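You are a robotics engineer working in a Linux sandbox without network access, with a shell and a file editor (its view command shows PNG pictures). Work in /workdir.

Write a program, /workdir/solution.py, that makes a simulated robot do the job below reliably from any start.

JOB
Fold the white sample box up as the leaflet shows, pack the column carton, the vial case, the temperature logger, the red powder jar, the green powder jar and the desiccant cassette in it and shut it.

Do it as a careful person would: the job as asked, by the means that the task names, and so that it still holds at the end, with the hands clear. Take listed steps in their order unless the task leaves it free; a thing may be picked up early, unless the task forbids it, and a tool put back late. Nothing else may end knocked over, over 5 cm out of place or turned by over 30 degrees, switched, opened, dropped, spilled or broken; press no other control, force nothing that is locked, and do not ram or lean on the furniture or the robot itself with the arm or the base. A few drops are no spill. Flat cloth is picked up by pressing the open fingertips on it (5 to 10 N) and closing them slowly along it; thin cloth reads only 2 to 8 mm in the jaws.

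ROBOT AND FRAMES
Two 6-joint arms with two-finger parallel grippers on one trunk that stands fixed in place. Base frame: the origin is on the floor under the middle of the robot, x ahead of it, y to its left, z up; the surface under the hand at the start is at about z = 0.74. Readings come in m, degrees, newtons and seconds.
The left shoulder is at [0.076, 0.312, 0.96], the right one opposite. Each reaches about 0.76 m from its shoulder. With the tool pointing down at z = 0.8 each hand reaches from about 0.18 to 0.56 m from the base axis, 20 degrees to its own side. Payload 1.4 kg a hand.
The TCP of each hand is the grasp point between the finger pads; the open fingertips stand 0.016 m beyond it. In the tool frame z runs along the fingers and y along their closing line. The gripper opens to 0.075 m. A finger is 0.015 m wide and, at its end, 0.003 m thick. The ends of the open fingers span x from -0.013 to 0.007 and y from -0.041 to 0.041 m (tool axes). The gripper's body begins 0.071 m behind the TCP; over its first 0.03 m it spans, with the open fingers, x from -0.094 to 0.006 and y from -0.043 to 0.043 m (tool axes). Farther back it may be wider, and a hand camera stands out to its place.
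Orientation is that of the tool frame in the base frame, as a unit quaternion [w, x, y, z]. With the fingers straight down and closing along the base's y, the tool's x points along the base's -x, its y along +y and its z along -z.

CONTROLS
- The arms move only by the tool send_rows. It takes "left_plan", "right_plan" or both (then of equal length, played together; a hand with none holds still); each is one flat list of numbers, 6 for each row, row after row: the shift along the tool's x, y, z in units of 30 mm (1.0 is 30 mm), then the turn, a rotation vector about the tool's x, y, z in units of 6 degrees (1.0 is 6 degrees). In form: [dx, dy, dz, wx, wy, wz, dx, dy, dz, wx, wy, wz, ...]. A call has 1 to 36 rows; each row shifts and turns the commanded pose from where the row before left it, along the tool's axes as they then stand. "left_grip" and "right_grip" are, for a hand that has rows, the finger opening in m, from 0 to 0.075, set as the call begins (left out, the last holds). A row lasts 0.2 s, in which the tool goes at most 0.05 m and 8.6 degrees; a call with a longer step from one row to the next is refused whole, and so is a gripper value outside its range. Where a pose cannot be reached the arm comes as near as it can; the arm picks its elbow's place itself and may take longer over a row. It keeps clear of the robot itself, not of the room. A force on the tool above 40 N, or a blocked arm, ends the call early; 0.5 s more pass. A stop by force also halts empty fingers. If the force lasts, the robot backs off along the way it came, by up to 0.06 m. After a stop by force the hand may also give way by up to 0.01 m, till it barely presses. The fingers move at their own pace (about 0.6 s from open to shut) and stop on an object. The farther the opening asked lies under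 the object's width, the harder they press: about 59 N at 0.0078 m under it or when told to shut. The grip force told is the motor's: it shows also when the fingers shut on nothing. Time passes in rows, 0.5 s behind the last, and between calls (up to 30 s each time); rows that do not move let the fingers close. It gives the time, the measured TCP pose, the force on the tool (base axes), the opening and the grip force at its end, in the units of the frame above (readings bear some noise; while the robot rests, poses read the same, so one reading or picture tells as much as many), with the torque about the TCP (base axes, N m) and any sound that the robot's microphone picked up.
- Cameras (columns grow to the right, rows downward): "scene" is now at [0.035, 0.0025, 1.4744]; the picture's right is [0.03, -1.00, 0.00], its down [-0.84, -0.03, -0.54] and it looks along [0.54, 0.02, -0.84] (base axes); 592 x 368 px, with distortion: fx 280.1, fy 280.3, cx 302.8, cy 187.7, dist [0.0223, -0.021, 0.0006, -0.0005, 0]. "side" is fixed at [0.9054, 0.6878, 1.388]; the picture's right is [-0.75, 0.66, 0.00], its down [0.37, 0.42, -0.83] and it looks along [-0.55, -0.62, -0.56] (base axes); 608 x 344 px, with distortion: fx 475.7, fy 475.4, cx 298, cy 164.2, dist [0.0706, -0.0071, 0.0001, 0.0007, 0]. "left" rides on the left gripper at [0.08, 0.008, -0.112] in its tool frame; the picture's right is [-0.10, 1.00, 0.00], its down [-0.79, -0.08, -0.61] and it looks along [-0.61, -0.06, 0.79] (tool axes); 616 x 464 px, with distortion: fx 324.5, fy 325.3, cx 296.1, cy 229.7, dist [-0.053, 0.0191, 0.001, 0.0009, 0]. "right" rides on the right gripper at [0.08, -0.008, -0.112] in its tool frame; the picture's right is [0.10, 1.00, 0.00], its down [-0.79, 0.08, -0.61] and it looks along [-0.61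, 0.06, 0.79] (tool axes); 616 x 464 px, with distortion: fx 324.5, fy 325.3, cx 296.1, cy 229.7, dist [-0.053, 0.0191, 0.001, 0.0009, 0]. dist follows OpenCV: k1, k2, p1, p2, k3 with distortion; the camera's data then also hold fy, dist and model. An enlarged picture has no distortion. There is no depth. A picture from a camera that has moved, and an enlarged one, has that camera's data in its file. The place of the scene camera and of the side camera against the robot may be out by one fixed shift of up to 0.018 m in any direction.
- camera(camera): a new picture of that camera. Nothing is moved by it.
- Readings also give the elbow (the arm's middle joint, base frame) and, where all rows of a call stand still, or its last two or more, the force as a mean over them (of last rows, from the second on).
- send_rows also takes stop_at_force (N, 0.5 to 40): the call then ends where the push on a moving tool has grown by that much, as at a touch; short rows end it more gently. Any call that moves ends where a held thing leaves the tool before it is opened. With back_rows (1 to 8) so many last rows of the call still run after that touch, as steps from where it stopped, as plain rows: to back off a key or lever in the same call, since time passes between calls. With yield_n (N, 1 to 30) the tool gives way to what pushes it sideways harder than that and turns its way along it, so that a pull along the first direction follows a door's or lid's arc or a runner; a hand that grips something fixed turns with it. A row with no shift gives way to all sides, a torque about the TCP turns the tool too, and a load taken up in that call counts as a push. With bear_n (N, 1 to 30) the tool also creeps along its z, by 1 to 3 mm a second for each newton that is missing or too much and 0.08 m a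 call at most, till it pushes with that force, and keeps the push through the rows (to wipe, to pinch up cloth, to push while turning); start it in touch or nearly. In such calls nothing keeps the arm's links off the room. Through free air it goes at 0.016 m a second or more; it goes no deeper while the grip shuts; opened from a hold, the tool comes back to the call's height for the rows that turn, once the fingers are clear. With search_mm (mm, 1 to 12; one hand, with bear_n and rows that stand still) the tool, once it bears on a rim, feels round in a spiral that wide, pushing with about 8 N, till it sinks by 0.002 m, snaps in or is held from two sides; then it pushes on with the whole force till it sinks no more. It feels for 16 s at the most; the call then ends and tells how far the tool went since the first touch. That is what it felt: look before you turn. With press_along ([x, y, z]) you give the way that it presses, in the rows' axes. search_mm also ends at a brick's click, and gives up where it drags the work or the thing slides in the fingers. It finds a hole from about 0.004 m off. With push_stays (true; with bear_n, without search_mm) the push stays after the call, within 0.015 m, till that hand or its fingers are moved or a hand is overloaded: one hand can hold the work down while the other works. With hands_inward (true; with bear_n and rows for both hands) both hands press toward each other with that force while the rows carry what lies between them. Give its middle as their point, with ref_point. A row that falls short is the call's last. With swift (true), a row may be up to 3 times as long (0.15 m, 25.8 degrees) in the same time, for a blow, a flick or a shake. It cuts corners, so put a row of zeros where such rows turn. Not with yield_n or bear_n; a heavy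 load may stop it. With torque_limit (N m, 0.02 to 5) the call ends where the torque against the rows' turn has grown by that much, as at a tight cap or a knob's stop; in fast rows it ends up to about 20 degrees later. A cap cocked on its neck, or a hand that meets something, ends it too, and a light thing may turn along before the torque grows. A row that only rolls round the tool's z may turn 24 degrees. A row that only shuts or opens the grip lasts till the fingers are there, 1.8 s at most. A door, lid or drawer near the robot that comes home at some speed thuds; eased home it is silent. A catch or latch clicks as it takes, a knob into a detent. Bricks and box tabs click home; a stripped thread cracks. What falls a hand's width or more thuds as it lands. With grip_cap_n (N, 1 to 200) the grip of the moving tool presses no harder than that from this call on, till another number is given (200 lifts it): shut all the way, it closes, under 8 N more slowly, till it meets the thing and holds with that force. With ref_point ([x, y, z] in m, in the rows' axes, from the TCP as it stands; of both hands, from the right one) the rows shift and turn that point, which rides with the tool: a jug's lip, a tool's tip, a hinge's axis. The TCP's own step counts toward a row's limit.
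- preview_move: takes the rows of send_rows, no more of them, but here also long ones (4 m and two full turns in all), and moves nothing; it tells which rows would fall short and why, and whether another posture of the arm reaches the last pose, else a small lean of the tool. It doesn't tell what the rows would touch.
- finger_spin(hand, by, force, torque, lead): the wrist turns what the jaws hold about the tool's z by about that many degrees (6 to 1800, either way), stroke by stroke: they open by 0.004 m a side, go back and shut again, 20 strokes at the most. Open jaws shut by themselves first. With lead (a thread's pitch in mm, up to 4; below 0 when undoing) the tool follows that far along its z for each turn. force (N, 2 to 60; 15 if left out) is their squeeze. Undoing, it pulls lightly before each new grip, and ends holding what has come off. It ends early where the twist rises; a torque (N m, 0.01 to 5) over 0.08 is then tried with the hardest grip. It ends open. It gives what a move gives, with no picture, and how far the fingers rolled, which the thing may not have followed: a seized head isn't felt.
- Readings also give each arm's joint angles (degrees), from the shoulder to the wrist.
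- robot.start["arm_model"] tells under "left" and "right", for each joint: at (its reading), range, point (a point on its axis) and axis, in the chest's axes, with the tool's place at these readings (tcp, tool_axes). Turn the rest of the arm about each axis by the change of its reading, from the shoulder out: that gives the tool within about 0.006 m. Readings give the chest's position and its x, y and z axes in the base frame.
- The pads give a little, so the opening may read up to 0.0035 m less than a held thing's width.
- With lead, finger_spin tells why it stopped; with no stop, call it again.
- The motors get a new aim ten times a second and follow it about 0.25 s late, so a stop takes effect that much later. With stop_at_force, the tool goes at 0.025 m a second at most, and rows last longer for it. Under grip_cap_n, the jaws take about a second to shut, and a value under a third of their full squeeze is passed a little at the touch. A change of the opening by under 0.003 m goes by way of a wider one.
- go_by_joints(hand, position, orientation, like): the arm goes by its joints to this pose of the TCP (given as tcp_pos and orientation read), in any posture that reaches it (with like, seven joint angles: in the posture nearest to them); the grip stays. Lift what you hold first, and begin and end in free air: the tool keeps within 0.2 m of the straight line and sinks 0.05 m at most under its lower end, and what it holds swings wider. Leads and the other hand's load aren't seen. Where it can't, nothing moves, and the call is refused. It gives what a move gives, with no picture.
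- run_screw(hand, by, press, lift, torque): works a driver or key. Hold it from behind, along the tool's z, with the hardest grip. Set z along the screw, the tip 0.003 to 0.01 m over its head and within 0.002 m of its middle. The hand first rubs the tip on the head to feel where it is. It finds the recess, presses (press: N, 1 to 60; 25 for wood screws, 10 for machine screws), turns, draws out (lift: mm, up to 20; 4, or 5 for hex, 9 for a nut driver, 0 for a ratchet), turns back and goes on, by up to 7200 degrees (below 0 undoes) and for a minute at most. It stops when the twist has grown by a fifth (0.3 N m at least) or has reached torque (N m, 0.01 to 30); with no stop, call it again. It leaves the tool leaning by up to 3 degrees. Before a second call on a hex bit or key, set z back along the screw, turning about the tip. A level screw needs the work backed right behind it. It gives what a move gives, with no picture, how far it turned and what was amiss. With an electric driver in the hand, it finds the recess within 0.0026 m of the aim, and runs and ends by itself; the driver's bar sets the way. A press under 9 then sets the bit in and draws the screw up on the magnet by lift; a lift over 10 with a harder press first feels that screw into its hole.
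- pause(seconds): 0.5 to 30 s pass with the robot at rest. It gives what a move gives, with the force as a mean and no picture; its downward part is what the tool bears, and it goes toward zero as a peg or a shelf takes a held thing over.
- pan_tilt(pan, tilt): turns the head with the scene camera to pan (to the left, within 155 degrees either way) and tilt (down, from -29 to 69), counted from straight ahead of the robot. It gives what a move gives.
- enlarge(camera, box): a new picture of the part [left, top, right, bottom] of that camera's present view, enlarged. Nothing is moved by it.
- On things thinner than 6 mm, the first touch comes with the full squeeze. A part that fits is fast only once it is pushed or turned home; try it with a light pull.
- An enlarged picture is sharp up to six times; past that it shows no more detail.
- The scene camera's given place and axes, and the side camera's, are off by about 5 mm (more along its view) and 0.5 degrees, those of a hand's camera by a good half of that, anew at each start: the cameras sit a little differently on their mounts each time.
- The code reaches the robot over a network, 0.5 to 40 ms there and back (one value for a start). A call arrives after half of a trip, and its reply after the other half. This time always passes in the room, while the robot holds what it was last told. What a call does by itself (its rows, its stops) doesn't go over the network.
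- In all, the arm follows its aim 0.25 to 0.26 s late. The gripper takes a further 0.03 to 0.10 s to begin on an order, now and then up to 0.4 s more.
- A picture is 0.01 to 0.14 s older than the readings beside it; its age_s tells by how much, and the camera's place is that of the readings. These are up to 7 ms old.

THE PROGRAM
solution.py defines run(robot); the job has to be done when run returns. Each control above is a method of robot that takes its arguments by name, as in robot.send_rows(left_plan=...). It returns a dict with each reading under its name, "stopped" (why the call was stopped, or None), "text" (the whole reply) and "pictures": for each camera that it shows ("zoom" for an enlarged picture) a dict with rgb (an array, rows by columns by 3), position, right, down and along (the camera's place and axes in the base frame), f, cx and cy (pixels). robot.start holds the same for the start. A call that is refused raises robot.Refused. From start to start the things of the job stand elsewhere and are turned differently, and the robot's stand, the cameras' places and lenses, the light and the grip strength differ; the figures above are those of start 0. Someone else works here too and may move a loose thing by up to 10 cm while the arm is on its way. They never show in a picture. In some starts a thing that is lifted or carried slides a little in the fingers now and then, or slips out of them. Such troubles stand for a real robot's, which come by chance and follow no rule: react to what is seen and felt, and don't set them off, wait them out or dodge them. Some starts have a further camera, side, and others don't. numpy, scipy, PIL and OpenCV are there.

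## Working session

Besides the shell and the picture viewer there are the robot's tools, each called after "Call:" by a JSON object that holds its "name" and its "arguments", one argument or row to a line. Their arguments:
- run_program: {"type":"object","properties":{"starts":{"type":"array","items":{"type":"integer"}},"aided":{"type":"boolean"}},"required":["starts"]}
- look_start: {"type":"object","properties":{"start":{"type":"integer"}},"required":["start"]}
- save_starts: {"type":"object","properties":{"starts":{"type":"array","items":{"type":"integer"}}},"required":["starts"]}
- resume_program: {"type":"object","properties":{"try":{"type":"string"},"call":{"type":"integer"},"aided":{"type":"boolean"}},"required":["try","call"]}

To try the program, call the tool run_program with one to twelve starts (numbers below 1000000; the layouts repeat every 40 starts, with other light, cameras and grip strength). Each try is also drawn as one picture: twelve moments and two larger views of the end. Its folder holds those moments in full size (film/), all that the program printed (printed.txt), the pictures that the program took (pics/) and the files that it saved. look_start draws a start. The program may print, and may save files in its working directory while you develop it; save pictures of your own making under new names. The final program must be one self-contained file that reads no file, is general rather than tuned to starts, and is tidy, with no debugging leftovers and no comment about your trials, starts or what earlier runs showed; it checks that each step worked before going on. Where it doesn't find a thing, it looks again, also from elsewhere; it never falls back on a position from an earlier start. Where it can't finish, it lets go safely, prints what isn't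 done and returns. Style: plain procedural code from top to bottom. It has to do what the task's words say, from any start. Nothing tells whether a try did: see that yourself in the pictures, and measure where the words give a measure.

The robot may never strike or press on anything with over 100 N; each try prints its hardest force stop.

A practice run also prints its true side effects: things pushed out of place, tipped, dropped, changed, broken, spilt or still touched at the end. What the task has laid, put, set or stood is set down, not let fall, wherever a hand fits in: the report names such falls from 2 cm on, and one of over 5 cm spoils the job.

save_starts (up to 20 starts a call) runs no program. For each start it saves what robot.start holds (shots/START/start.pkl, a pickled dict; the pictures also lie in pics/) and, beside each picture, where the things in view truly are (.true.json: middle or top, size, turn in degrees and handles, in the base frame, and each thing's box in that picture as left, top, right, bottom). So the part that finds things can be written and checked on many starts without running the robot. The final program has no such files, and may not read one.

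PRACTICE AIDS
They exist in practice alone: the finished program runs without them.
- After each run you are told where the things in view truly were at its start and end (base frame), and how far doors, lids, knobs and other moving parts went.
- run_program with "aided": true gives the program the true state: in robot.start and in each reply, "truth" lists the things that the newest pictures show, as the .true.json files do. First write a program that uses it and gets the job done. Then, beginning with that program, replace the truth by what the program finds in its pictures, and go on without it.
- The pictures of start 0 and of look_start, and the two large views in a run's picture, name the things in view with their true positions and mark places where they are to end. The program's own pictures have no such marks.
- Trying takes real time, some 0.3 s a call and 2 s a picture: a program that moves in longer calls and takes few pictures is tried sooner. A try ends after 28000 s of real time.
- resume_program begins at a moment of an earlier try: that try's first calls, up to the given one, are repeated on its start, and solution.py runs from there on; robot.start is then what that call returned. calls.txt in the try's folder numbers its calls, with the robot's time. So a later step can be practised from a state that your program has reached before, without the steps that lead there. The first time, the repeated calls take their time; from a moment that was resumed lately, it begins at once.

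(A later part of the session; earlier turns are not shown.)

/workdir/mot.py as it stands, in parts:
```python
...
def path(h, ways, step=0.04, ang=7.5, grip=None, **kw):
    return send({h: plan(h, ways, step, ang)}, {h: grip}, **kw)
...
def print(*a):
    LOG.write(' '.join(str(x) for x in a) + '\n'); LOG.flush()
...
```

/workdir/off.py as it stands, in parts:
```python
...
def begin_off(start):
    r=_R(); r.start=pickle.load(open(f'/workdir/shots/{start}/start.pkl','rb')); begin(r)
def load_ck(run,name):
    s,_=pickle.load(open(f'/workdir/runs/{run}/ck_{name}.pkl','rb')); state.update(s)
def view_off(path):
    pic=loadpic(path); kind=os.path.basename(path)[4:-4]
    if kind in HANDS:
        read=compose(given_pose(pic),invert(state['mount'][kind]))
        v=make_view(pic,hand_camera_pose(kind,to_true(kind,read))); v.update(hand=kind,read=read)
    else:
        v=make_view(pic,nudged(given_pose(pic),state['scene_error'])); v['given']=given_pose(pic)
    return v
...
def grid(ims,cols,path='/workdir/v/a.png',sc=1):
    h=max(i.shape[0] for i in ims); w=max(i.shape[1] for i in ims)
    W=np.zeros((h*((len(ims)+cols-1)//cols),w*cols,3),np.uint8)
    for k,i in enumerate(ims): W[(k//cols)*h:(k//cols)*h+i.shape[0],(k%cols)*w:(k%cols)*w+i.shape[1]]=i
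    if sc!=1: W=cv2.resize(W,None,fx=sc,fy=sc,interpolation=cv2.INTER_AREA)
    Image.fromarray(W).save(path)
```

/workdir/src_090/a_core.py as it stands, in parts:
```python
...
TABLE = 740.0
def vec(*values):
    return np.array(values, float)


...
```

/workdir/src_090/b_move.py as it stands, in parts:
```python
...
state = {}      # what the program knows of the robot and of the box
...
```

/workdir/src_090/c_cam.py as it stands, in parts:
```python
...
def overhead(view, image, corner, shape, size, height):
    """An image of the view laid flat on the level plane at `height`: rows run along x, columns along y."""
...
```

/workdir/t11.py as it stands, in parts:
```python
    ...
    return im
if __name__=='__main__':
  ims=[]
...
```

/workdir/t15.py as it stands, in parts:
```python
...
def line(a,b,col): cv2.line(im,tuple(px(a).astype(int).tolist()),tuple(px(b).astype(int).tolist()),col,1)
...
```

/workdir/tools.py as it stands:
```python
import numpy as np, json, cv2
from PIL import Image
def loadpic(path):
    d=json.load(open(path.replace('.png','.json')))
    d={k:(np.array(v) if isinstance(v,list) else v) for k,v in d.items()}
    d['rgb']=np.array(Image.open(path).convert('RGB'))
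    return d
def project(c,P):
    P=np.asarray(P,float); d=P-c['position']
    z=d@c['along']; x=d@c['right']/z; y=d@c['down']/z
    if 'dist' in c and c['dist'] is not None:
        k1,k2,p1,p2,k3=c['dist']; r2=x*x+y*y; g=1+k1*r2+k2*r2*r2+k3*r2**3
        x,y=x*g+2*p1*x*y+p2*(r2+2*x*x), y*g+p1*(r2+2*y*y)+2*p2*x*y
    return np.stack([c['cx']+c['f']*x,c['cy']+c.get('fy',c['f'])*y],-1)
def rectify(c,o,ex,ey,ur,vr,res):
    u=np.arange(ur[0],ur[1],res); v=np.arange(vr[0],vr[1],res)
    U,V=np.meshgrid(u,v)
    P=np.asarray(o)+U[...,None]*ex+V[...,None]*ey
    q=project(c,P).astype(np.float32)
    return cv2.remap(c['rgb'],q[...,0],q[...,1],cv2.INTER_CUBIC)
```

```bash
cd /workdir; for s in 20; do echo "=== $s"; awk '/CHECKPOINT s3_/{p=1} p' runs/090_start$s/log.txt | cut -c1-150 | head -120; done
```

```text
=== 20
CHECKPOINT s3_226 t 498.4
   real 702 cpu 49
-- inner wall lift side 1 a0 room 26 P25
     roll d23 o64 r16 f24 g15  
     roll d22 o59 r36 f28 g8  
  look #239 t522 I=18 () [ 408. -286.    1.] 0.35 
-- inner wall tip_ side 1 a18 room 26 P25
     roll d34 o68 r16 f23 g9  
     roll d33 o57 r32 f24 g7  
     tip_ d31 o54 r33 f26 g8  
  look #252 t547 I=42 () [ 408. -289.    1.] 0.35 
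-- inner wall tip_ side 1 a42 room 26 P25
     roll d40 o39 r14 f22 g4  
     roll d40 o26 r31 f25 g0  
  look #264 t570 I=77 () [ 408. -289.    1.] 0.34 
-- front wall lift side 1 a0 room 28 P25
     roll d10 o60 r16 f25 g14  
     roll d9 o57 r35 f26 g11  
  look #277 t594 F=20 () [ 409. -300.    0.] 0.36 
     roll d21 o66 r15 f24 g8  
     roll d20 o59 r32 f24 g6  
#285 stand 82 True d19.0 o58.2 r32.9 g9  
  look #290 t621 F=36 T=28 I=49 () [ 408. -300.    0.] 0.34 
     roll d33 o53 r15 f23 g0  
     roll d33 o53 r31 f25 g0  
#298 stand 82 True d32.7 o52.8 r30.9 g0  
  look #303 t650 F=52 T=1 I=76 () [ 409. -304.    0.] 0.37 
CHECKPOINT front303 t 649.8
  shift from [ 409. -304.    0.] to [ 416. -172.   -8.]
  look #313 t675  () [ 420. -177.   -9.] 0.33 
     roll d42 o54 r15 f23 g0  
     roll d43 o55 r31 f24 g0  
#321 stand 86 True d43.0 o54.7 r30.8 g0  
  glance #322 [ 419. -178.   -9.] 
#324 upright True d41.7 o60.2 r31.4 g0  
#327 goal 78,52 at -82,62,58 roll27 F [ 1. -2. -3.] o46 g1  
#328 goal 78,43 at -82,61,55 roll27 F [ 1. -2. -8.] o46 g0  
#329 goal 81,34 at -81,62,50 roll28 F [  1.   0. -11.] o46 g2  
#330 goal 86,26 at -80,65,48 roll30 F [  2.   1. -13.] o47 g2  
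#331 goal 94,22 at -81,66,47 roll25 F [  2.   3. -11.] o47 g3  
#332 goal 87,24 at -81,67,45 roll19 F [  2.   3. -15.] o28 g4  
#333 goal 83,25 at -82,69,42 roll14 F [  2.  -1. -15.] o19 g50  
#335 goal 84,34 at -80,82,38 roll3 F [ 0. -1. -7.] o8 g50  
#336 goal 85,32 at -81,76,34 roll1 F [ 0.  0. -5.] o22 g1  
#337 goal 85,14 at -88,82,5 roll0 F [ 0. -0. -7.] o22 g1  
#338 goal 84,15 at -85,85,5 roll-1 F [ 0. -0. -4.] o8 g49  
  glance #340 [ 420. -172.   -9.] 
#346 press [86. 83. 56.] f11 
  #347 STOP row 8 (right hand): the arm was blocked; the commanded pose of 35
#347 press [81. 84. 56.] f3 
  look #355 t752 F=56 T=28 I=78 () [ 420. -169.   -9.] 0.36 
CHECKPOINT front355 t 751.7
     roll d38 o54 r15 f23 g0  
     roll d38 o54 r31 f25 g0  
#363 stand 86 True d37.9 o53.8 r31.1 g0  
  glance #364 [ 420. -170.   -9.] 
#366 upright True d36.7 o56.6 r31.6 g0  
#372 goal 78,52 at -86,64,51 roll26 F [ 0. -1. -3.] o46 g0  
#373 goal 78,43 at -87,66,40 roll25 F [ 0. -0. -4.] o46 g1  
#374 goal 81,34 at -86,69,31 roll26 F [ 0.  3. -5.] o46 g2  
#375 goal 86,26 at -86,71,30 roll27 F [ 0.  5. -5.] o47 g3  
#376 goal 94,22 at -87,73,29 roll22 F [ 1.  6. -7.] o47 g3  
#377 goal 87,24 at -86,76,26 roll16 F [ 1.  5. -8.] o28 g3  
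#378 goal 83,25 at -85,83,23 roll10 F [ 1.  1. -6.] o10 g50  
#380 goal 84,34 at -76,83,29 roll3 F [-1. -0. -3.] o8 g50  
#381 goal 85,32 at -81,78,28 roll1 F [-1.  0. -1.] o22 g3  
#382 goal 85,14 at -87,85,5 roll0 F [-0. -0. -7.] o22 g1  
#383 goal 84,15 at -87,89,6 roll-1 F [-0. -0. -3.] o8 g50  
  glance #385 [ 426. -161.   -9.] 
#392 press [81. 87. 56.] f13 
  #393 STOP row 9 (right hand): the arm was blocked; the commanded pose of 35
#393 press [76. 87. 56.] f3 
  look #401 t833 F=58 T=8 I=97 () [ 426. -159.   -9.] 0.36 
CHECKPOINT front401 t 833.3
  shift from [ 426. -159.   -9.] to [ 416. -172.   -8.]
  look #410 t856  () [ 414. -170.   -8.] 0.36 
     roll d39 o54 r15 f24 g0  
     roll d40 o55 r30 f25 g0  
#418 stand 86 True d40.3 o54.7 r30.0 g0  
  glance #419 [ 414. -171.   -8.] 
#421 upright True d39.7 o58.2 r30.6 g0  
#424 goal 78,52 at -85,64,53 roll26 F [ 0. -1. -2.] o46 g0  
#425 goal 78,43 at -86,66,42 roll25 F [ 0. -0. -4.] o46 g1  
#426 goal 81,34 at -85,70,34 roll26 F [ 0.  2. -6.] o46 g1  
#427 goal 86,26 at -85,71,31 roll27 F [ 1.  3. -8.] o46 g3  
#428 goal 94,22 at -85,72,31 roll23 F [ 1.  5. -8.] o46 g5  
#429 goal 87,24 at -85,75,28 roll16 F [ 1.  5. -9.] o28 g3  
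#430 goal 83,25 at -84,82,25 roll10 F [ 1.  1. -7.] o10 g50  
#432 goal 84,34 at -74,81,28 roll3 F [-1.  1. -2.] o8 g50  
#433 goal 85,32 at -84,79,27 roll1 F [-0.  0. -1.] o23 g3  
  #434 STOP row 4 (left hand): the held thing left the tool; the comman of 7
#434 goal 85,14 at -90,85,9 roll-0 F [0. 0. 0.] o22 g2  
  look #440 t909 F=54 T=30 I=80 () [ 417. -158.   -7.] 0.36 
CHECKPOINT front440 t 909.0
     roll d39 o54 r15 f24 g0  
     roll d39 o54 r31 f25 g0  
#448 stand 86 True d39.2 o54.4 r30.6 g0  
  glance #449 [ 417. -159.   -7.] 
#451 upright True d38.3 o57.3 r30.8 g0  
#454 goal 78,52 at -86,65,51 roll26 F [ 0. -1. -2.] o45 g1  
#455 goal 78,43 at -87,66,40 roll25 F [ 0.  0. -3.] o46 g1  
#456 goal 81,34 at -85,68,36 roll26 F [-0.  3. -6.] o46 g2  
#457 goal 86,26 at -86,70,31 roll27 F [ 1.  4. -7.] o46 g3  
#458 goal 94,22 at -86,73,30 roll22 F [ 1.  5. -9.] o46 g3  
#459 goal 87,24 at -86,76,25 roll16 F [ 1.  4. -9.] o29 g4  
#460 goal 83,25 at -85,83,23 roll10 F [ 1.  1. -7.] o10 g50  
#462 goal 84,34 at -75,83,29 roll2 F [-1. -1. -4.] o8 g50  
#463 goal 85,32 at -82,80,25 roll1 F [-0. -0. -1.] o22 g2  
#464 goal 85,14 at -89,85,5 roll-0 F [-0. -0. -6.] o22 g0  
#465 goal 84,15 at -88,91,5 roll-2 F [ 0. -1. -4.] o8 g50  
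  glance #467 [ 418. -148.   -7.] 
#474 press [84. 85. 56.] f14 
  #475 STOP row 9 (right hand): the arm was blocked; the commanded pose of 35
#475 press [78. 86. 56.] f3 
  look #483 t988 F=56 T=29 I=79 () [ 418. -146.   -7.] 0.35 
TIMEOUT in the front wall
```

```bash
cd /workdir && for s in 26; do echo "=== $s"; awk '/CHECKPOINT s3_/{p=1} p' runs/090_start$s/log.txt | cut -c1-170 | head -60; done; for s in 21 28; do echo "=== $s"; awk '/CHECKPOINT s5_/{p=1} p' runs/090_start$s/log.txt | grep -v "spot #" | cut -c1-170 | head -70; done
```

```text
=== 26
CHECKPOINT s3_216 t 472.4
   real 671 cpu 33
-- inner wall lift side 1 a0 room 25 P25
     roll d9 o51 r15 f26 g15  
     roll d9 o49 r34 f29 g9  
  look #229 t497 I=8 () [ 430. -285.   -1.] 0.39 
-- inner wall lift side 1 a8 room 25 P25
  REFUSED send_rows row 1 steps farther than a row can; nothing moved
TROUBLE row 1 steps farther than a row can; nothing moved  , roll, max(high, 75)), grip=75, grip_cap_n=200)
            ~~~~~^^^^^^^^^^^^^^^^^^^^^^^^^^^^^^^^^^^^^^^^^^^^^^^^^^^^^^^^^^^^^^^^^^^^^^^^^^^^^^^^^^^^^
  File "solution.py", line 314, in swing
    return move(hand, *way_to(hand, pose), step=46, swivel=8.2, **options)
  File "solution.py", line 267, in move
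    return send({hand: rows + rows[-1:] * rest}, {hand: grip}, **options)
  File "solution.py", line 244, in send
    reply = state['reply'] = state['robot'].send_rows(**args, **options)
                             ~~~~~~~~~~~~~~~~~~~~~~~~^^^^^^^^^^^^^^^^^^^
  File "solution.py", line 2113, in g
    try: r = f(**kw)
             ~^^^^^^
    return self._answer()
           ~~~~~~~~~~~~^^
Refused: row 1 steps farther than a row can; nothing moved

CHECKPOINT trouble230 t 497.1
=== 21
CHECKPOINT s5_526 t 1084.1
   real 1509 cpu 50
  shift from [ 381. -197.   -3.] to [ 392. -144.   -8.]
  look #536 t1104  () [ 389. -146.   -8.] 0.33 
   raise #538   R [-321.  350.] L [-8.  2.]
   raise #543   R [-191.  186.] L [-9.  2.]
   raise #544   R [-274.  111.] L [-9.  2.]
   raise #545   R [-270.  186.] L [-9.  2.]
   sweep #549   R [-47. 182.] L [-10.   2.]
   sweep #550   R [-238.  114.] L [-10.   2.]
  look #554 t1161 B=45 L=2 () [ 389. -145.   -8.] 0.28 
CHECKPOINT s6_554 t 1161.4
   real 1606 cpu 54
  look #555 t1161  () [ 389. -145.   -8.] 0.29 
  pick #563 colum [-94.  26.   0.  17.] spot [67. -8.] o28
  look #573 t1193  () [ 393. -160.  -11.] 0.08 
  look #574 t1193  () [ 391. -159.  -10.] 0.06 
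  pick #583 colum None spot [67. -8.] o53
  look #585 t1230  () [ 404. -183.  -12.] 0.06 
  look #586 t1230  () [ 405. -179.  -12.] 0.04 
  pick #592 colum None spot [67. -8.] o53
  look #594 t1262  () [ 404. -183.  -12.] 0.07 
  pick #602 colum None spot [67. -8.] o53
  look #604 t1280  () [ 404. -183.  -12.] 0.07 
  pick #610 colum None spot [67. -8.] o53
  look #612 t1295  () [ 404. -183.  -12.] 0.07 
  pick #620 colum None spot [67. -8.] o53
  look #622 t1313  () [ 404. -183.  -12.] 0.07 
  pick #628 colum None spot [67. -8.] o53
  look #630 t1328  () [ 404. -183.  -12.] 0.07 
TROUBLE the column carton could not be packed  
CHECKPOINT trouble632 t 1328.2
  look #633 t1328  () [ 404. -183.  -12.] 0.07 
CHECKPOINT s7_633 t 1328.2
   real 1856 cpu 103
  shift from [ 404. -183.  -12.] to [ 404. -144.   -8.]
  look #643 t1348  () [ 396. -157.  -11.] 0.04 
  look #644 t1348  () [ 398. -153.  -12.] 0.03 
TROUBLE the box was lost from view  
CHECKPOINT trouble644 t 1347.8
  look #645 t1348  () [ 396. -152.  -12.] 0.06 
TROUBLE again the box was lost from view
CHECKPOINT s8_645 t 1347.8
   real 1899 cpu 119
=== 28
CHECKPOINT s5_506 t 1057.0
   real 1450 cpu 72
  shift from [ 322. -138.   -8.] to [ 344. -144.   -8.]
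  look #514 t1073  () [ 343. -142.   -8.] 0.35 
   raise #517   R [-329.  359.] L [-10.   4.]
   raise #523   R [-195.  189.] L [-11.   3.]
   raise #524   R [-278.  111.] L [-11.   3.]
   raise #525   R [-274.  185.] L [-11.   3.]
  #526 TEXT ['the right forearm leant on something, up to 11 N']
  #527 TEXT ['the right forearm leant on something, up to 25 N']
  #527 STOP row 3 (right hand): the arm was blocked; the commanded pose of 8
  look #532 t1113 B=15 L=-2 () [ 344. -143.   -8.] 0.35 
   raise #534   R [-320.  351.] L [-11.   4.]
  #535 TEXT ['the right forearm leant on something, up to 40 N']
  #535 STOP row 12 (right hand): the arm was blocked; the commanded pos of 12
  look #540 t1133 B=15 L=-2 () [ 344. -143.   -8.] 0.35 
   raise #542   R [-319.  353.] L [-9.  4.]
  #543 TEXT ['the right forearm leant on something, up to 28 N']
  #543 STOP row 12 (right hand): the arm was blocked; the commanded pos of 12
  look #548 t1152 B=16 L=-2 () [ 344. -145.   -8.] 0.35 
   raise #550   R [-321.  351.] L [-9.  4.]
  #551 TEXT ['the right forearm leant on something, up to 21 N']
  #551 STOP row 12 (right hand): the arm was blocked; the commanded pos of 12
  look #556 t1171 B=15 L=-2 () [ 344. -145.   -8.] 0.36 
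   raise #558   R [-318.  353.] L [-9.  5.]
  #559 TEXT ['the right forearm leant on something, up to 35 N']
  #559 STOP row 12 (right hand): the arm was blocked (forearm on someth of 12
  look #564 t1191 B=15 L=-1 () [ 344. -146.   -8.] 0.36 
TROUBLE the lid would not stay up  
CHECKPOINT trouble564 t 1190.9
  look #565 t1191  () [ 343. -146.   -8.] 0.38 
CHECKPOINT s6_565 t 1190.9
   real 1609 cpu 85
  look #566 t1191  () [ 343. -146.   -8.] 0.38 
  pick #575 colum [ 3. 18. -0.  0.] spot [67. -8.] o28
  look #585 t1226  () [ 344. -147.   -8.] 0.37 
  pick #594 vial  [-6. 18.  0.  0.] spot [ 15. -41.] o41
  look #604 t1256  () [ 344. -147.   -8.] 0.37 
  pick #612 tempe [-99.  18.   0.   0.] spot [20. 31.] o23
  look #621 t1284  () [ 344. -147.   -8.] 0.37 
  pick #628 red p [-90.  18.   0.   0.] spot [-44. -52.] o35
  look #638 t1313  () [ 343. -147.   -8.] 0.37 
  pick #647 green [-60.  18.   0.   0.] spot [-60.  -7.] o35
  look #657 t1343  () [ 343. -147.   -8.] 0.36 
  pick #666 desic [-5. 18.  0.  0.] spot [-17.  33.] o33
  look #676 t1372  () [ 343. -147.   -8.] 0.37 
CHECKPOINT s7_677 t 1372.1
   real 1837 cpu 102
  #680 STOP row 12 (right hand): the force on the tool passed its limit of 12
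  peek #680 lower_lid
   shut_ #683   R [-313.  123.] L [92. 42.]
   shut_ #684   R [-313.  123.] L [201. 113.]
   shut_ #686   R [-224.  129.] L [202. 114.]
  look #692 t1400 B=15 L=-2 () [ 343. -147.   -8.] 0.34 
  lid_shut False 
  #695 TEXT ['the right forearm leant on something, up to 9 N']
  #695 STOP row 12 (right hand): the force on the tool passed its limit of 12
  peek #695 lower_lid
   shut_ #698   R [-311.  124.] L [92. 44.]
   shut_ #699   R [-311.  124.] L [202. 113.]
   shut_ #701   R [-225.  127.] L [202. 113.]
  look #707 t1428 B=15 L=-2 () [ 343. -147.   -8.] 0.34 
  lid_shut False 
  #710 TEXT ['the right forearm leant on something, up to 20 N']
  #710 STOP row 12 (right hand): the arm was blocked; the commanded pos of 12
  peek #710 lower_lid
   shut_ #713   R [-303.  120.] L [91. 43.]
   shut_ #714   R [-303.  120.] L [200. 111.]
   shut_ #716   R [-225.  129.] L [200. 112.]
  look #722 t1456 B=15 L=-2 () [ 343. -147.   -8.] 0.34 
```

```bash
cd /workdir && ls runs/090_start28 runs/090_start28/film | head -40; sed -n 520,536p runs/090_start28/calls.txt | cut -c1-220
```

```text
runs/090_start28:
calls.txt
ck_front275.pkl
ck_s1_34.pkl
ck_s2_134.pkl
ck_s3_184.pkl
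ck_s4_330.pkl
ck_s5_506.pkl
ck_s6_565.pkl
ck_s7_677.pkl
ck_s8_739.pkl
ck_trouble564.pkl
ck_trouble738.pkl
film
film.png
log.txt
looks
pics
printed.txt
solution.py

runs/090_start28/film:
00_0s.png
01_46s.png
02_84s.png
03_139s.png
04_232s.png
05_340s.png
06_522s.png
07_685s.png
08_849s.png
09_1046s.png
10_1226s.png
11_1487s.png
520 1086.3 s send_rows
521 1087.2 s send_rows
522 1090.4 s send_rows
523 1097.9 s send_rows
524 1100.5 s send_rows
525 1102.8 s send_rows
526 1105.1 s send_rows
527 1106.0 s send_rows
528 1107.8 s send_rows
529 1108.5 s go_by_joints
530 1109.3 s go_by_joints
531 1113.2 s send_rows
532 1113.3 s enlarge
533 1119.1 s send_rows
534 1122.4 s send_rows
535 1125.5 s send_rows
536 1127.2 s send_rows
```

View /workdir/runs/090_start28/film.png

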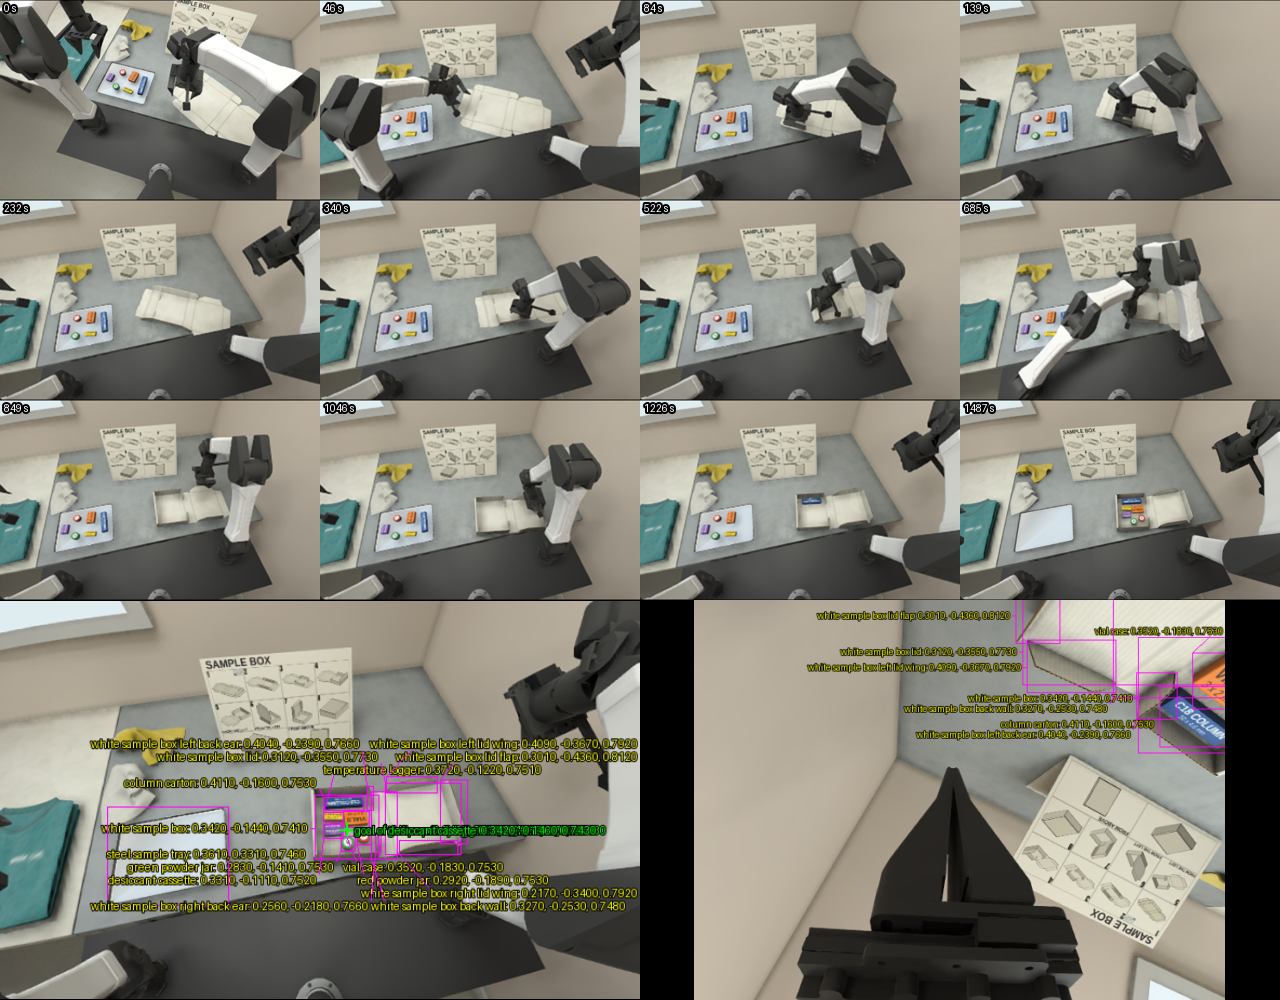

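```bash
cd /workdir && cat src/f_table.py src/h_shift.py; cat off.py
```

```text
# ---------------------------------------------------------------- the free part of the table

MAP_CORNER, MAP_SHAPE, MAP_STEP = vec(60, -760), (190, 290), 4


def map_points():
    rows, columns = np.mgrid[:MAP_SHAPE[0], :MAP_SHAPE[1]]
    return np.stack([MAP_CORNER[0] + rows * MAP_STEP, MAP_CORNER[1] + columns * MAP_STEP, np.full(MAP_SHAPE, TABLE)], -1)


def behind_robot(view, points):
    """Which points the robot hides from a camera."""
    eye = view['pose'][0]
    rays = points - eye
    rays = rays / np.linalg.norm(rays, axis=-1, keepdims=True)
    hidden = (eye + rays * (PLATE[1][2] - eye[2]) / rays[..., 2:])[..., 0] < PLATE[1][0]
    for hand in HANDS:
        shoulder, elbow = chain(hand, inverse(hand, where(hand))[0])[1][1:3]
        for *middle, radius in list(arm_spheres(hand, where(hand), 75)) + [(*shoulder, 60), (*elbow, 55)]:
            hidden |= np.linalg.norm(np.cross(middle - eye, rays), axis=-1) < radius + 12
    return hidden


def map_table(view):
    """Note the table's near edge, and how far each spot is from anything but the box."""
    flat, seen = overhead(view, cv2.GaussianBlur(view['rgb'].astype(np.float32), (0, 0), 0.8), MAP_CORNER, MAP_SHAPE, MAP_STEP, TABLE)
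    seen &= ~behind_robot(view, map_points())
    card = np.zeros(MAP_SHAPE, np.uint8)
    for name in PANELS:
        cv2.fillPoly(card, [np.round((panel_corners(name)[:, :2] - MAP_CORNER) / MAP_STEP)[:, ::-1].astype(np.int32)], 1)
    apart = cv2.distanceTransform(1 - card, cv2.DIST_L2, 3) * MAP_STEP
    levels = np.log(flat + 5)
    change = levels - np.median(levels[seen & (apart > 12) & (apart < 40)], axis=0)
    light, tint = change.mean(-1), np.ptp(change, axis=-1)
    first_seen = np.argmax(seen.any(1))
    seen &= apart > 14
    band = np.abs(map_points()[0, :, 1] - state['place'][1] + 100) < 250
    off = (seen & ((light < -0.45) | (tint > 0.1)))[:, band].sum(1) > 0.6 * np.maximum(seen[:, band].sum(1), 10)
    off[int((state['place'][0] - 100 - MAP_CORNER[0]) / MAP_STEP):] = False
    last = np.flatnonzero(off).max(initial=first_seen - 3)
    sharp = cv2.morphologyEx(light, cv2.MORPH_GRADIENT, np.ones((3, 3))) > 0.17
    other = (seen & (sharp | (tint > 0.12) | (light > 0.42))).astype(np.uint8)
    other[:last + 6] = 0
    _, labels, sizes, _ = cv2.connectedComponentsWithStats(other)
    other &= sizes[labels, cv2.CC_STAT_AREA] > 25
    state['table edge'] = MAP_CORNER[0] + (last + 1) * MAP_STEP
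    state['free'] = cv2.distanceTransform(1 - other, cv2.DIST_L2, 3) * MAP_STEP


def free_round(points):
    """The least distance from some points to anything else on the table."""
    cells = (np.atleast_2d(points)[:, :2] - MAP_CORNER) / MAP_STEP
    return map_coordinates(state['free'], cells.T, order=1, mode='constant').min()


# ---------------------------------------------------------------- moving the box to where a step has room

HANDY = vec(395, -200, 0)       # where both arms reach the box best


def wall_pose(name, side, height, place):
    """The tool astride a side wall, its fingertips `height` mm up the wall."""
    p, R = panel_pose(name, place, {name: max(state['angles'][name], 75)})
    _, point, out, _ = PANELS[name]
    up, inward = R @ out, R @ Z
    axes = np.array([np.cross(side * inward, -up), side * inward, -up]).T
    return p + R @ point + up * height - axes @ TIP, axes


def bottom_pose(spot, spin, height, place):
    """The open fingertips `height` mm over a spot of the box's bottom."""
    p, B = box_pose(place)
    R = B @ turn(Z * spin) @ DOWN
    return p + B @ vec(*spot, CARD + height) - R @ TIP, R


def best_hold(places):
    """A way to take the box along through some places: the poses above and along the way, whether a wall is gripped, and the margin."""
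    holds = [([wall_pose(side + ' wall', way, height, place) for height, place in [(95, places[0])] + [(26, place) for place in places]], True)
             for side in SIDES if state['angles'][side + ' wall'] > 60 for way in (1, -1)]
    if state['angles']['front wall'] < 20 and places[0][2] == places[-1][2]:
        holds += [([bottom_pose((x, -30), spin, height, place) for height, place in [(80, places[0])] + [(0, place) for place in places]], False)
                  for x in (0, -40, 40) for spin in (0, 45)]
    poses, gripped = first_fit(holds, lambda hold: room('right', hold[0], 40))
    return poses, gripped, room('right', poses, 40)


def places_to(goal):
    return [state['place'] + (goal - state['place']) * t for t in np.linspace(0, 1, 5)]


def shift_box(goal):
    """Slide the box to a new place, by a wall or with the fingertips pressed on its bottom."""
    (above, *way), gripped, _ = best_hold(places_to(goal))
    if gripped:
        if swing('right', above, grip=36, grip_cap_n=200) and arrive('right', way[0], step=20, within=2) and set_grip('right', 0, grip_cap_n=25):
            glide('right', way[1:], step=10, swivel=3)
        set_grip('right', 36, rows=2, grip_cap_n=200)
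    elif swing('right', above, grip=75, grip_cap_n=200) and glide('right', [raised(way[0], 8), way[0]], [np.zeros(3), -Z * 6], step=12):
        pull = unit(way[-1][0] - way[0][0]) * 3
        if glide('right', way[1:], -Z * 6 + pull, step=7):
            glide('right', way[-1:], -Z * 6 + pull + np.clip(way[-1][0] - where('right')[0], -25, 25) * vec(0.16, 0.16, 0), rest=3)
    lift_off('right', 75)
    look(expected=goal)


def box_free(place):
    """How far the box, at some place, is from the other things."""
    outlines = [panel_corners(name, place) for name in PANELS]
    points = np.vstack([a + (np.roll(a, 1, 0) - a) * t for a in outlines for t in (0, 0.25, 0.5, 0.75)])
    return free_round(points[points[:, 0] > state['table edge']])


def on_table(*points):
    """How far some points keep from the table's edge and from other things."""
    return min(np.min(np.array(points)[:, 0]) - state['table edge'] + 6, free_round(np.array(points)) + 6)


def footing(place):
    """How far the box's weight lies behind the table's edge."""
    p, B = box_pose(place)
    return min(p[0], (p + B @ vec(0, -75, 0))[0]) - state['table edge']


def can_shift(goal):
    way = places_to(goal)
    return min(box_free(place) for place in way[1:-1]) > min(box_free(way[0]), 4) - 2 and best_hold(way)[2] > -6


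def better_place(margin, present, enough):
    """The handiest place at which `margin()` is enough, or else the one with the most; None if no place beats the present margin."""
    now = state['place']

    def cost(place):
        return norm((place - now) * vec(1, 0.7, 3)) + 0.8 * norm((place - HANDY) * vec(1, 0.7, 4))

    flat = max(state['angles'][name] for name in SIDE_WALLS) <= 60
    places = [vec(x, y, angle) for x in range(320, 501, 12) for y in range(-368, 25, 28) for angle in ([now[2]] if flat else range(-24, 25, 8))]
    places = sorted((place for place in places if footing(place) > 50 and norm((place - now) * vec(1, 1, 3)) > 8), key=cost)
    best, most = None, -np.inf
    for place in places[:900]:
        if box_free(place) < 4:
            continue
        state['place'] = place
        value = margin()
        state['place'] = now
        worth = min(value, enough + 10) - 0.04 * max(cost(place) - cost(places[0]) - 60, 0)
        if value > present + 3 and worth > most and can_shift(place):
            best, most = place, worth
            if worth >= enough:
                break
    return best


def make_room(margin, needed=6, must=-25):
    """Move the box, if need be, to a place where `margin()` is good."""
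    for _ in range(4):
        present = min(margin(), 2 * (footing(state['place']) - 35))
        goal = better_place(margin, present, needed + 9) if present < needed else None
        if goal is None:
            break
        state['shifts'] += 1
        if state['shifts'] > 40:
            break
        shift_box(goal)
    if margin() < must:
        raise Trouble('no place was found where the arms reach the box')
import glob,pickle,os,json
for _f in sorted(glob.glob('/workdir/src/*.py')): exec(compile(open(_f).read(),_f,'exec'))
from tools import loadpic
from PIL import Image
np.set_printoptions(suppress=True,linewidth=200,precision=1)
class _R: pass
def begin_off(start):
    r=_R(); r.start=pickle.load(open(f'/workdir/shots/{start}/start.pkl','rb')); begin(r)
def load_ck(run,name):
    s,_=pickle.load(open(f'/workdir/runs/{run}/ck_{name}.pkl','rb')); state.update(s)
def view_off(path):
    pic=loadpic(path); kind=os.path.basename(path)[4:-4]
    if kind in HANDS:
        read=compose(given_pose(pic),invert(state['mount'][kind]))
        v=make_view(pic,hand_camera_pose(kind,to_true(kind,read))); v.update(hand=kind,read=read)
    else:
        v=make_view(pic,nudged(given_pose(pic),state['scene_error'])); v['given']=given_pose(pic)
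    return v
def dots(im,px,col,r=1):
    for q in np.clip(px,-999,9999): cv2.circle(im,(int(round(q[0])),int(round(q[1]))),r,col,-1)
def grid(ims,cols,path='/workdir/v/a.png',sc=1):
    h=max(i.shape[0] for i in ims); w=max(i.shape[1] for i in ims)
    W=np.zeros((h*((len(ims)+cols-1)//cols),w*cols,3),np.uint8)
    for k,i in enumerate(ims): W[(k//cols)*h:(k//cols)*h+i.shape[0],(k%cols)*w:(k%cols)*w+i.shape[1]]=i
    if sc!=1: W=cv2.resize(W,None,fx=sc,fy=sc,interpolation=cv2.INTER_AREA)
    Image.fromarray(W).save(path)
```

Call:
{"name": "save_starts", "arguments": {
  "starts": [20,21,22,23,24,25,26,27,28,29,30,31]
}}

```text
shots/20: start.pkl, pics/000_scene.true.json, pics/000_right.true.json, pics/000_left.true.json, pics/000_side.true.json
shots/21: start.pkl, pics/000_scene.true.json, pics/000_right.true.json, pics/000_left.true.json, pics/000_side.true.json
shots/22: start.pkl, pics/000_scene.true.json, pics/000_right.true.json, pics/000_left.true.json, pics/000_side.true.json
shots/23: start.pkl, pics/000_scene.true.json, pics/000_right.true.json, pics/000_left.true.json, pics/000_side.true.json
shots/24: start.pkl, pics/000_scene.true.json, pics/000_right.true.json, pics/000_left.true.json, pics/000_side.true.json
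shots/25: start.pkl, pics/000_scene.true.json, pics/000_right.true.json, pics/000_left.true.json, pics/000_side.true.json
shots/26: start.pkl, pics/000_scene.true.json, pics/000_right.true.json, pics/000_left.true.json, pics/000_side.true.json
shots/27: start.pkl, pics/000_scene.true.json, pics/000_right.true.json, pics/000_left.true.json, pics/000_side.true.json
shots/28: start.pkl, pics/000_scene.true.json, pics/000_right.true.json, pics/000_left.true.json, pics/000_side.true.json
shots/29: start.pkl, pics/000_scene.true.json, pics/000_right.true.json, pics/000_left.true.json, pics/000_side.true.json
shots/30: start.pkl, pics/000_scene.true.json, pics/000_right.true.json, pics/000_left.true.json, pics/000_side.true.json
shots/31: start.pkl, pics/000_scene.true.json, pics/000_right.true.json, pics/000_left.true.json, pics/000_side.true.json
```

```bash
cd /workdir && cat src/c_cam.py | sed -n 1,87p; ls runs/090_start28/pics | head -50 | tr '\n' ' '; sed -n 28,36p runs/090_start28/calls.txt
```

```text
# ---------------------------------------------------------------- cameras
# A view is a dict with a picture, its lens and the camera's true pose (columns: right, down, along).

def given_pose(picture):
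    axes = np.array([picture['right'], picture['down'], picture['along']], float).T
    return np.array(picture['position']) * 1000, Rotation.from_matrix(axes).as_matrix()


def compose(a, b):
    return a[0] + a[1] @ b[0], a[1] @ b[1]


def invert(a):
    return -a[1].T @ a[0], a[1].T


def nudged(pose, change):
    """A pose shifted and turned along its own axes."""
    return compose(pose, (change[:3], turn(change[3:])))


def difference(a, b):
    """The change that takes pose a to pose b."""
    p, R = compose(invert(a), b)
    return np.concatenate([p, rotvec(R)])


def make_view(picture, pose):
    rgb = np.asarray(picture['rgb'])
    dist = picture.get('dist')
    return dict(rgb=rgb, gray=cv2.GaussianBlur(rgb.astype(np.float32).mean(2), (0, 0), 0.7), pose=pose,
                f=vec(picture['f'], picture.get('fy') or picture['f']), centre=vec(picture['cx'], picture['cy']),
                dist=np.zeros(5) if dist is None else np.asarray(dist, float))


def hand_camera_pose(hand, tool, error=None):
    return nudged(compose(tool, state['mount'][hand]), state['mount_error'][hand] if error is None else error)


def hand_view(hand):
    picture = state['robot'].camera(camera=hand)['pictures'][hand]
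    read = compose(given_pose(picture), invert(state['mount'][hand]))
    view = make_view(picture, hand_camera_pose(hand, to_true(hand, read)))
    view.update(hand=hand, read=read)
    return view


def scene_view(points=None):
    """The scene camera's picture, enlarged round some points if they are given."""
    if points is None:
        picture = state['robot'].camera(camera='scene')['pictures']['scene']
        view = state['scene'] = make_view(picture, nudged(given_pose(picture), state['scene_error']))
    else:
        height, width = state['scene']['gray'].shape
        pixels = project(state['scene'], points)
        low, high = pixels.min(0), pixels.max(0)
        half = np.minimum(max(high[0] - low[0], (high[1] - low[1]) * width / height) / 2 * vec(1, height / width), vec(width, height) / 2)
        middle = np.clip((low + high) / 2, half, vec(width, height) - half)
        box = [int(v) for v in np.concatenate([middle - half, middle + half])]
        picture = state['robot'].enlarge(camera='scene', box=box)['pictures']['zoom']
        view = make_view(picture, nudged(given_pose(picture), state['scene_error']))
    view['given'] = given_pose(picture)
    return view


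def project(view, points, pose=None):
    at, axes = view['pose'] if pose is None else pose
    local = (np.asarray(points, float) - at) @ axes
    depth = np.maximum(local[..., 2], 10)
    x, y = np.clip(local[..., 0] / depth, -3, 3), np.clip(local[..., 1] / depth, -3, 3)
    k1, k2, p1, p2, k3 = view['dist']
    r2 = np.minimum(x * x + y * y, 2.5)
    gain = 1 + r2 * (k1 + r2 * (k2 + r2 * k3))
    bent = np.stack([x * gain + 2 * p1 * x * y + p2 * (r2 + 2 * x * x), y * gain + p1 * (r2 + 2 * y * y) + 2 * p2 * x * y], -1)
    return view['centre'] + view['f'] * bent


def overhead(view, image, corner, shape, size, height):
    """An image of the view laid flat on the level plane at `height`: rows run along x, columns along y."""
    rows, columns = np.mgrid[:shape[0], :shape[1]]
    points = np.stack([corner[0] + rows * size, corner[1] + columns * size, np.full(shape, height)], -1)
    pixels = project(view, points).astype(np.float32)
    limit = vec(image.shape[1], image.shape[0]) - 2
    seen = np.all((pixels > 1) & (pixels < limit), -1) & ((points - view['pose'][0]) @ view['pose'][1][:, 2] > 30)
    return cv2.remap(image, pixels[..., 0], pixels[..., 1], cv2.INTER_LINEAR, borderMode=cv2.BORDER_REPLICATE), seen
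000_left.json 000_left.png 000_right.json 000_right.png 000_scene.json 000_scene.png 000_side.json 000_side.png 003_scene.json 003_scene.png 004_zoom.json 004_zoom.png 006_right.json 006_right.png 009_right.json 009_right.png 011_right.json 011_right.png 014_right.json 014_right.png 016_right.json 016_right.png 019_right.json 019_right.png 021_right.json 021_right.png 025_left.json 025_left.png 028_left.json 028_left.png 030_left.json 030_left.png 033_left.json 033_left.png 035_left.json 035_left.png 038_left.json 038_left.png 040_zoom.json 040_zoom.png 041_scene.json 041_scene.png 058_zoom.json 058_zoom.png 074_zoom.json 074_zoom.png 091_zoom.json 091_zoom.png 105_zoom.json 105_zoom.png 28 43.1 s send_rows
29 43.1 s camera
30 45.7 s send_rows
31 45.7 s camera
32 49.1 s send_rows
33 49.1 s enlarge
34 56.2 s camera
35 59.3 s send_rows
36 61.2 s send_rows
```

```bash
cd /workdir && cat > t40.py <<'E'
exec(open('off.py').read())
import sys
def maps():
    out={}
    for d in sorted(glob.glob('runs/08[3-5]_start*')+glob.glob('runs/09*_start*')):
        st=int(d.split('start')[1]); ck=glob.glob(d+'/ck_s1_*.pkl'); sc=sorted(glob.glob(d+'/pics/*_scene.png'))
        if ck and len(sc)>=3: out[st]=(d,ck[0],sc[2])
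    return out
if __name__=='__main__':
  ims=[]
  for st,(d,ck,sc) in sorted(maps().items()):
    begin_off(st); load_ck(d[5:],os.path.basename(ck)[3:-4]); v=view_off(sc)
    flat,seen=overhead(v,v['rgb'],vec(60,-1000),(190,200),4,TABLE); flat=flat.copy(); flat[~seen]=0
    flat=cv2.resize(flat,None,fx=1.25,fy=1.25)[::-1,::-1].copy()
    for y in (-500,-600,-700,-800,-900): 
        c=int(250-(y+1000)/4*1.25); cv2.line(flat,(c,0),(c,12),(255,0,0),1)
    c=int(250-(state['right end']+1000)/4*1.25); cv2.line(flat,(c,0),(c,60),(0,255,0),1)
    cv2.putText(flat,'%d y%.0f'%(st,state['place'][1]),(3,230),0,0.5,(255,255,0),1); ims.append(flat)
  grid(ims,7); print(len(ims))
E
python3 t40.py
```

```text
32
```

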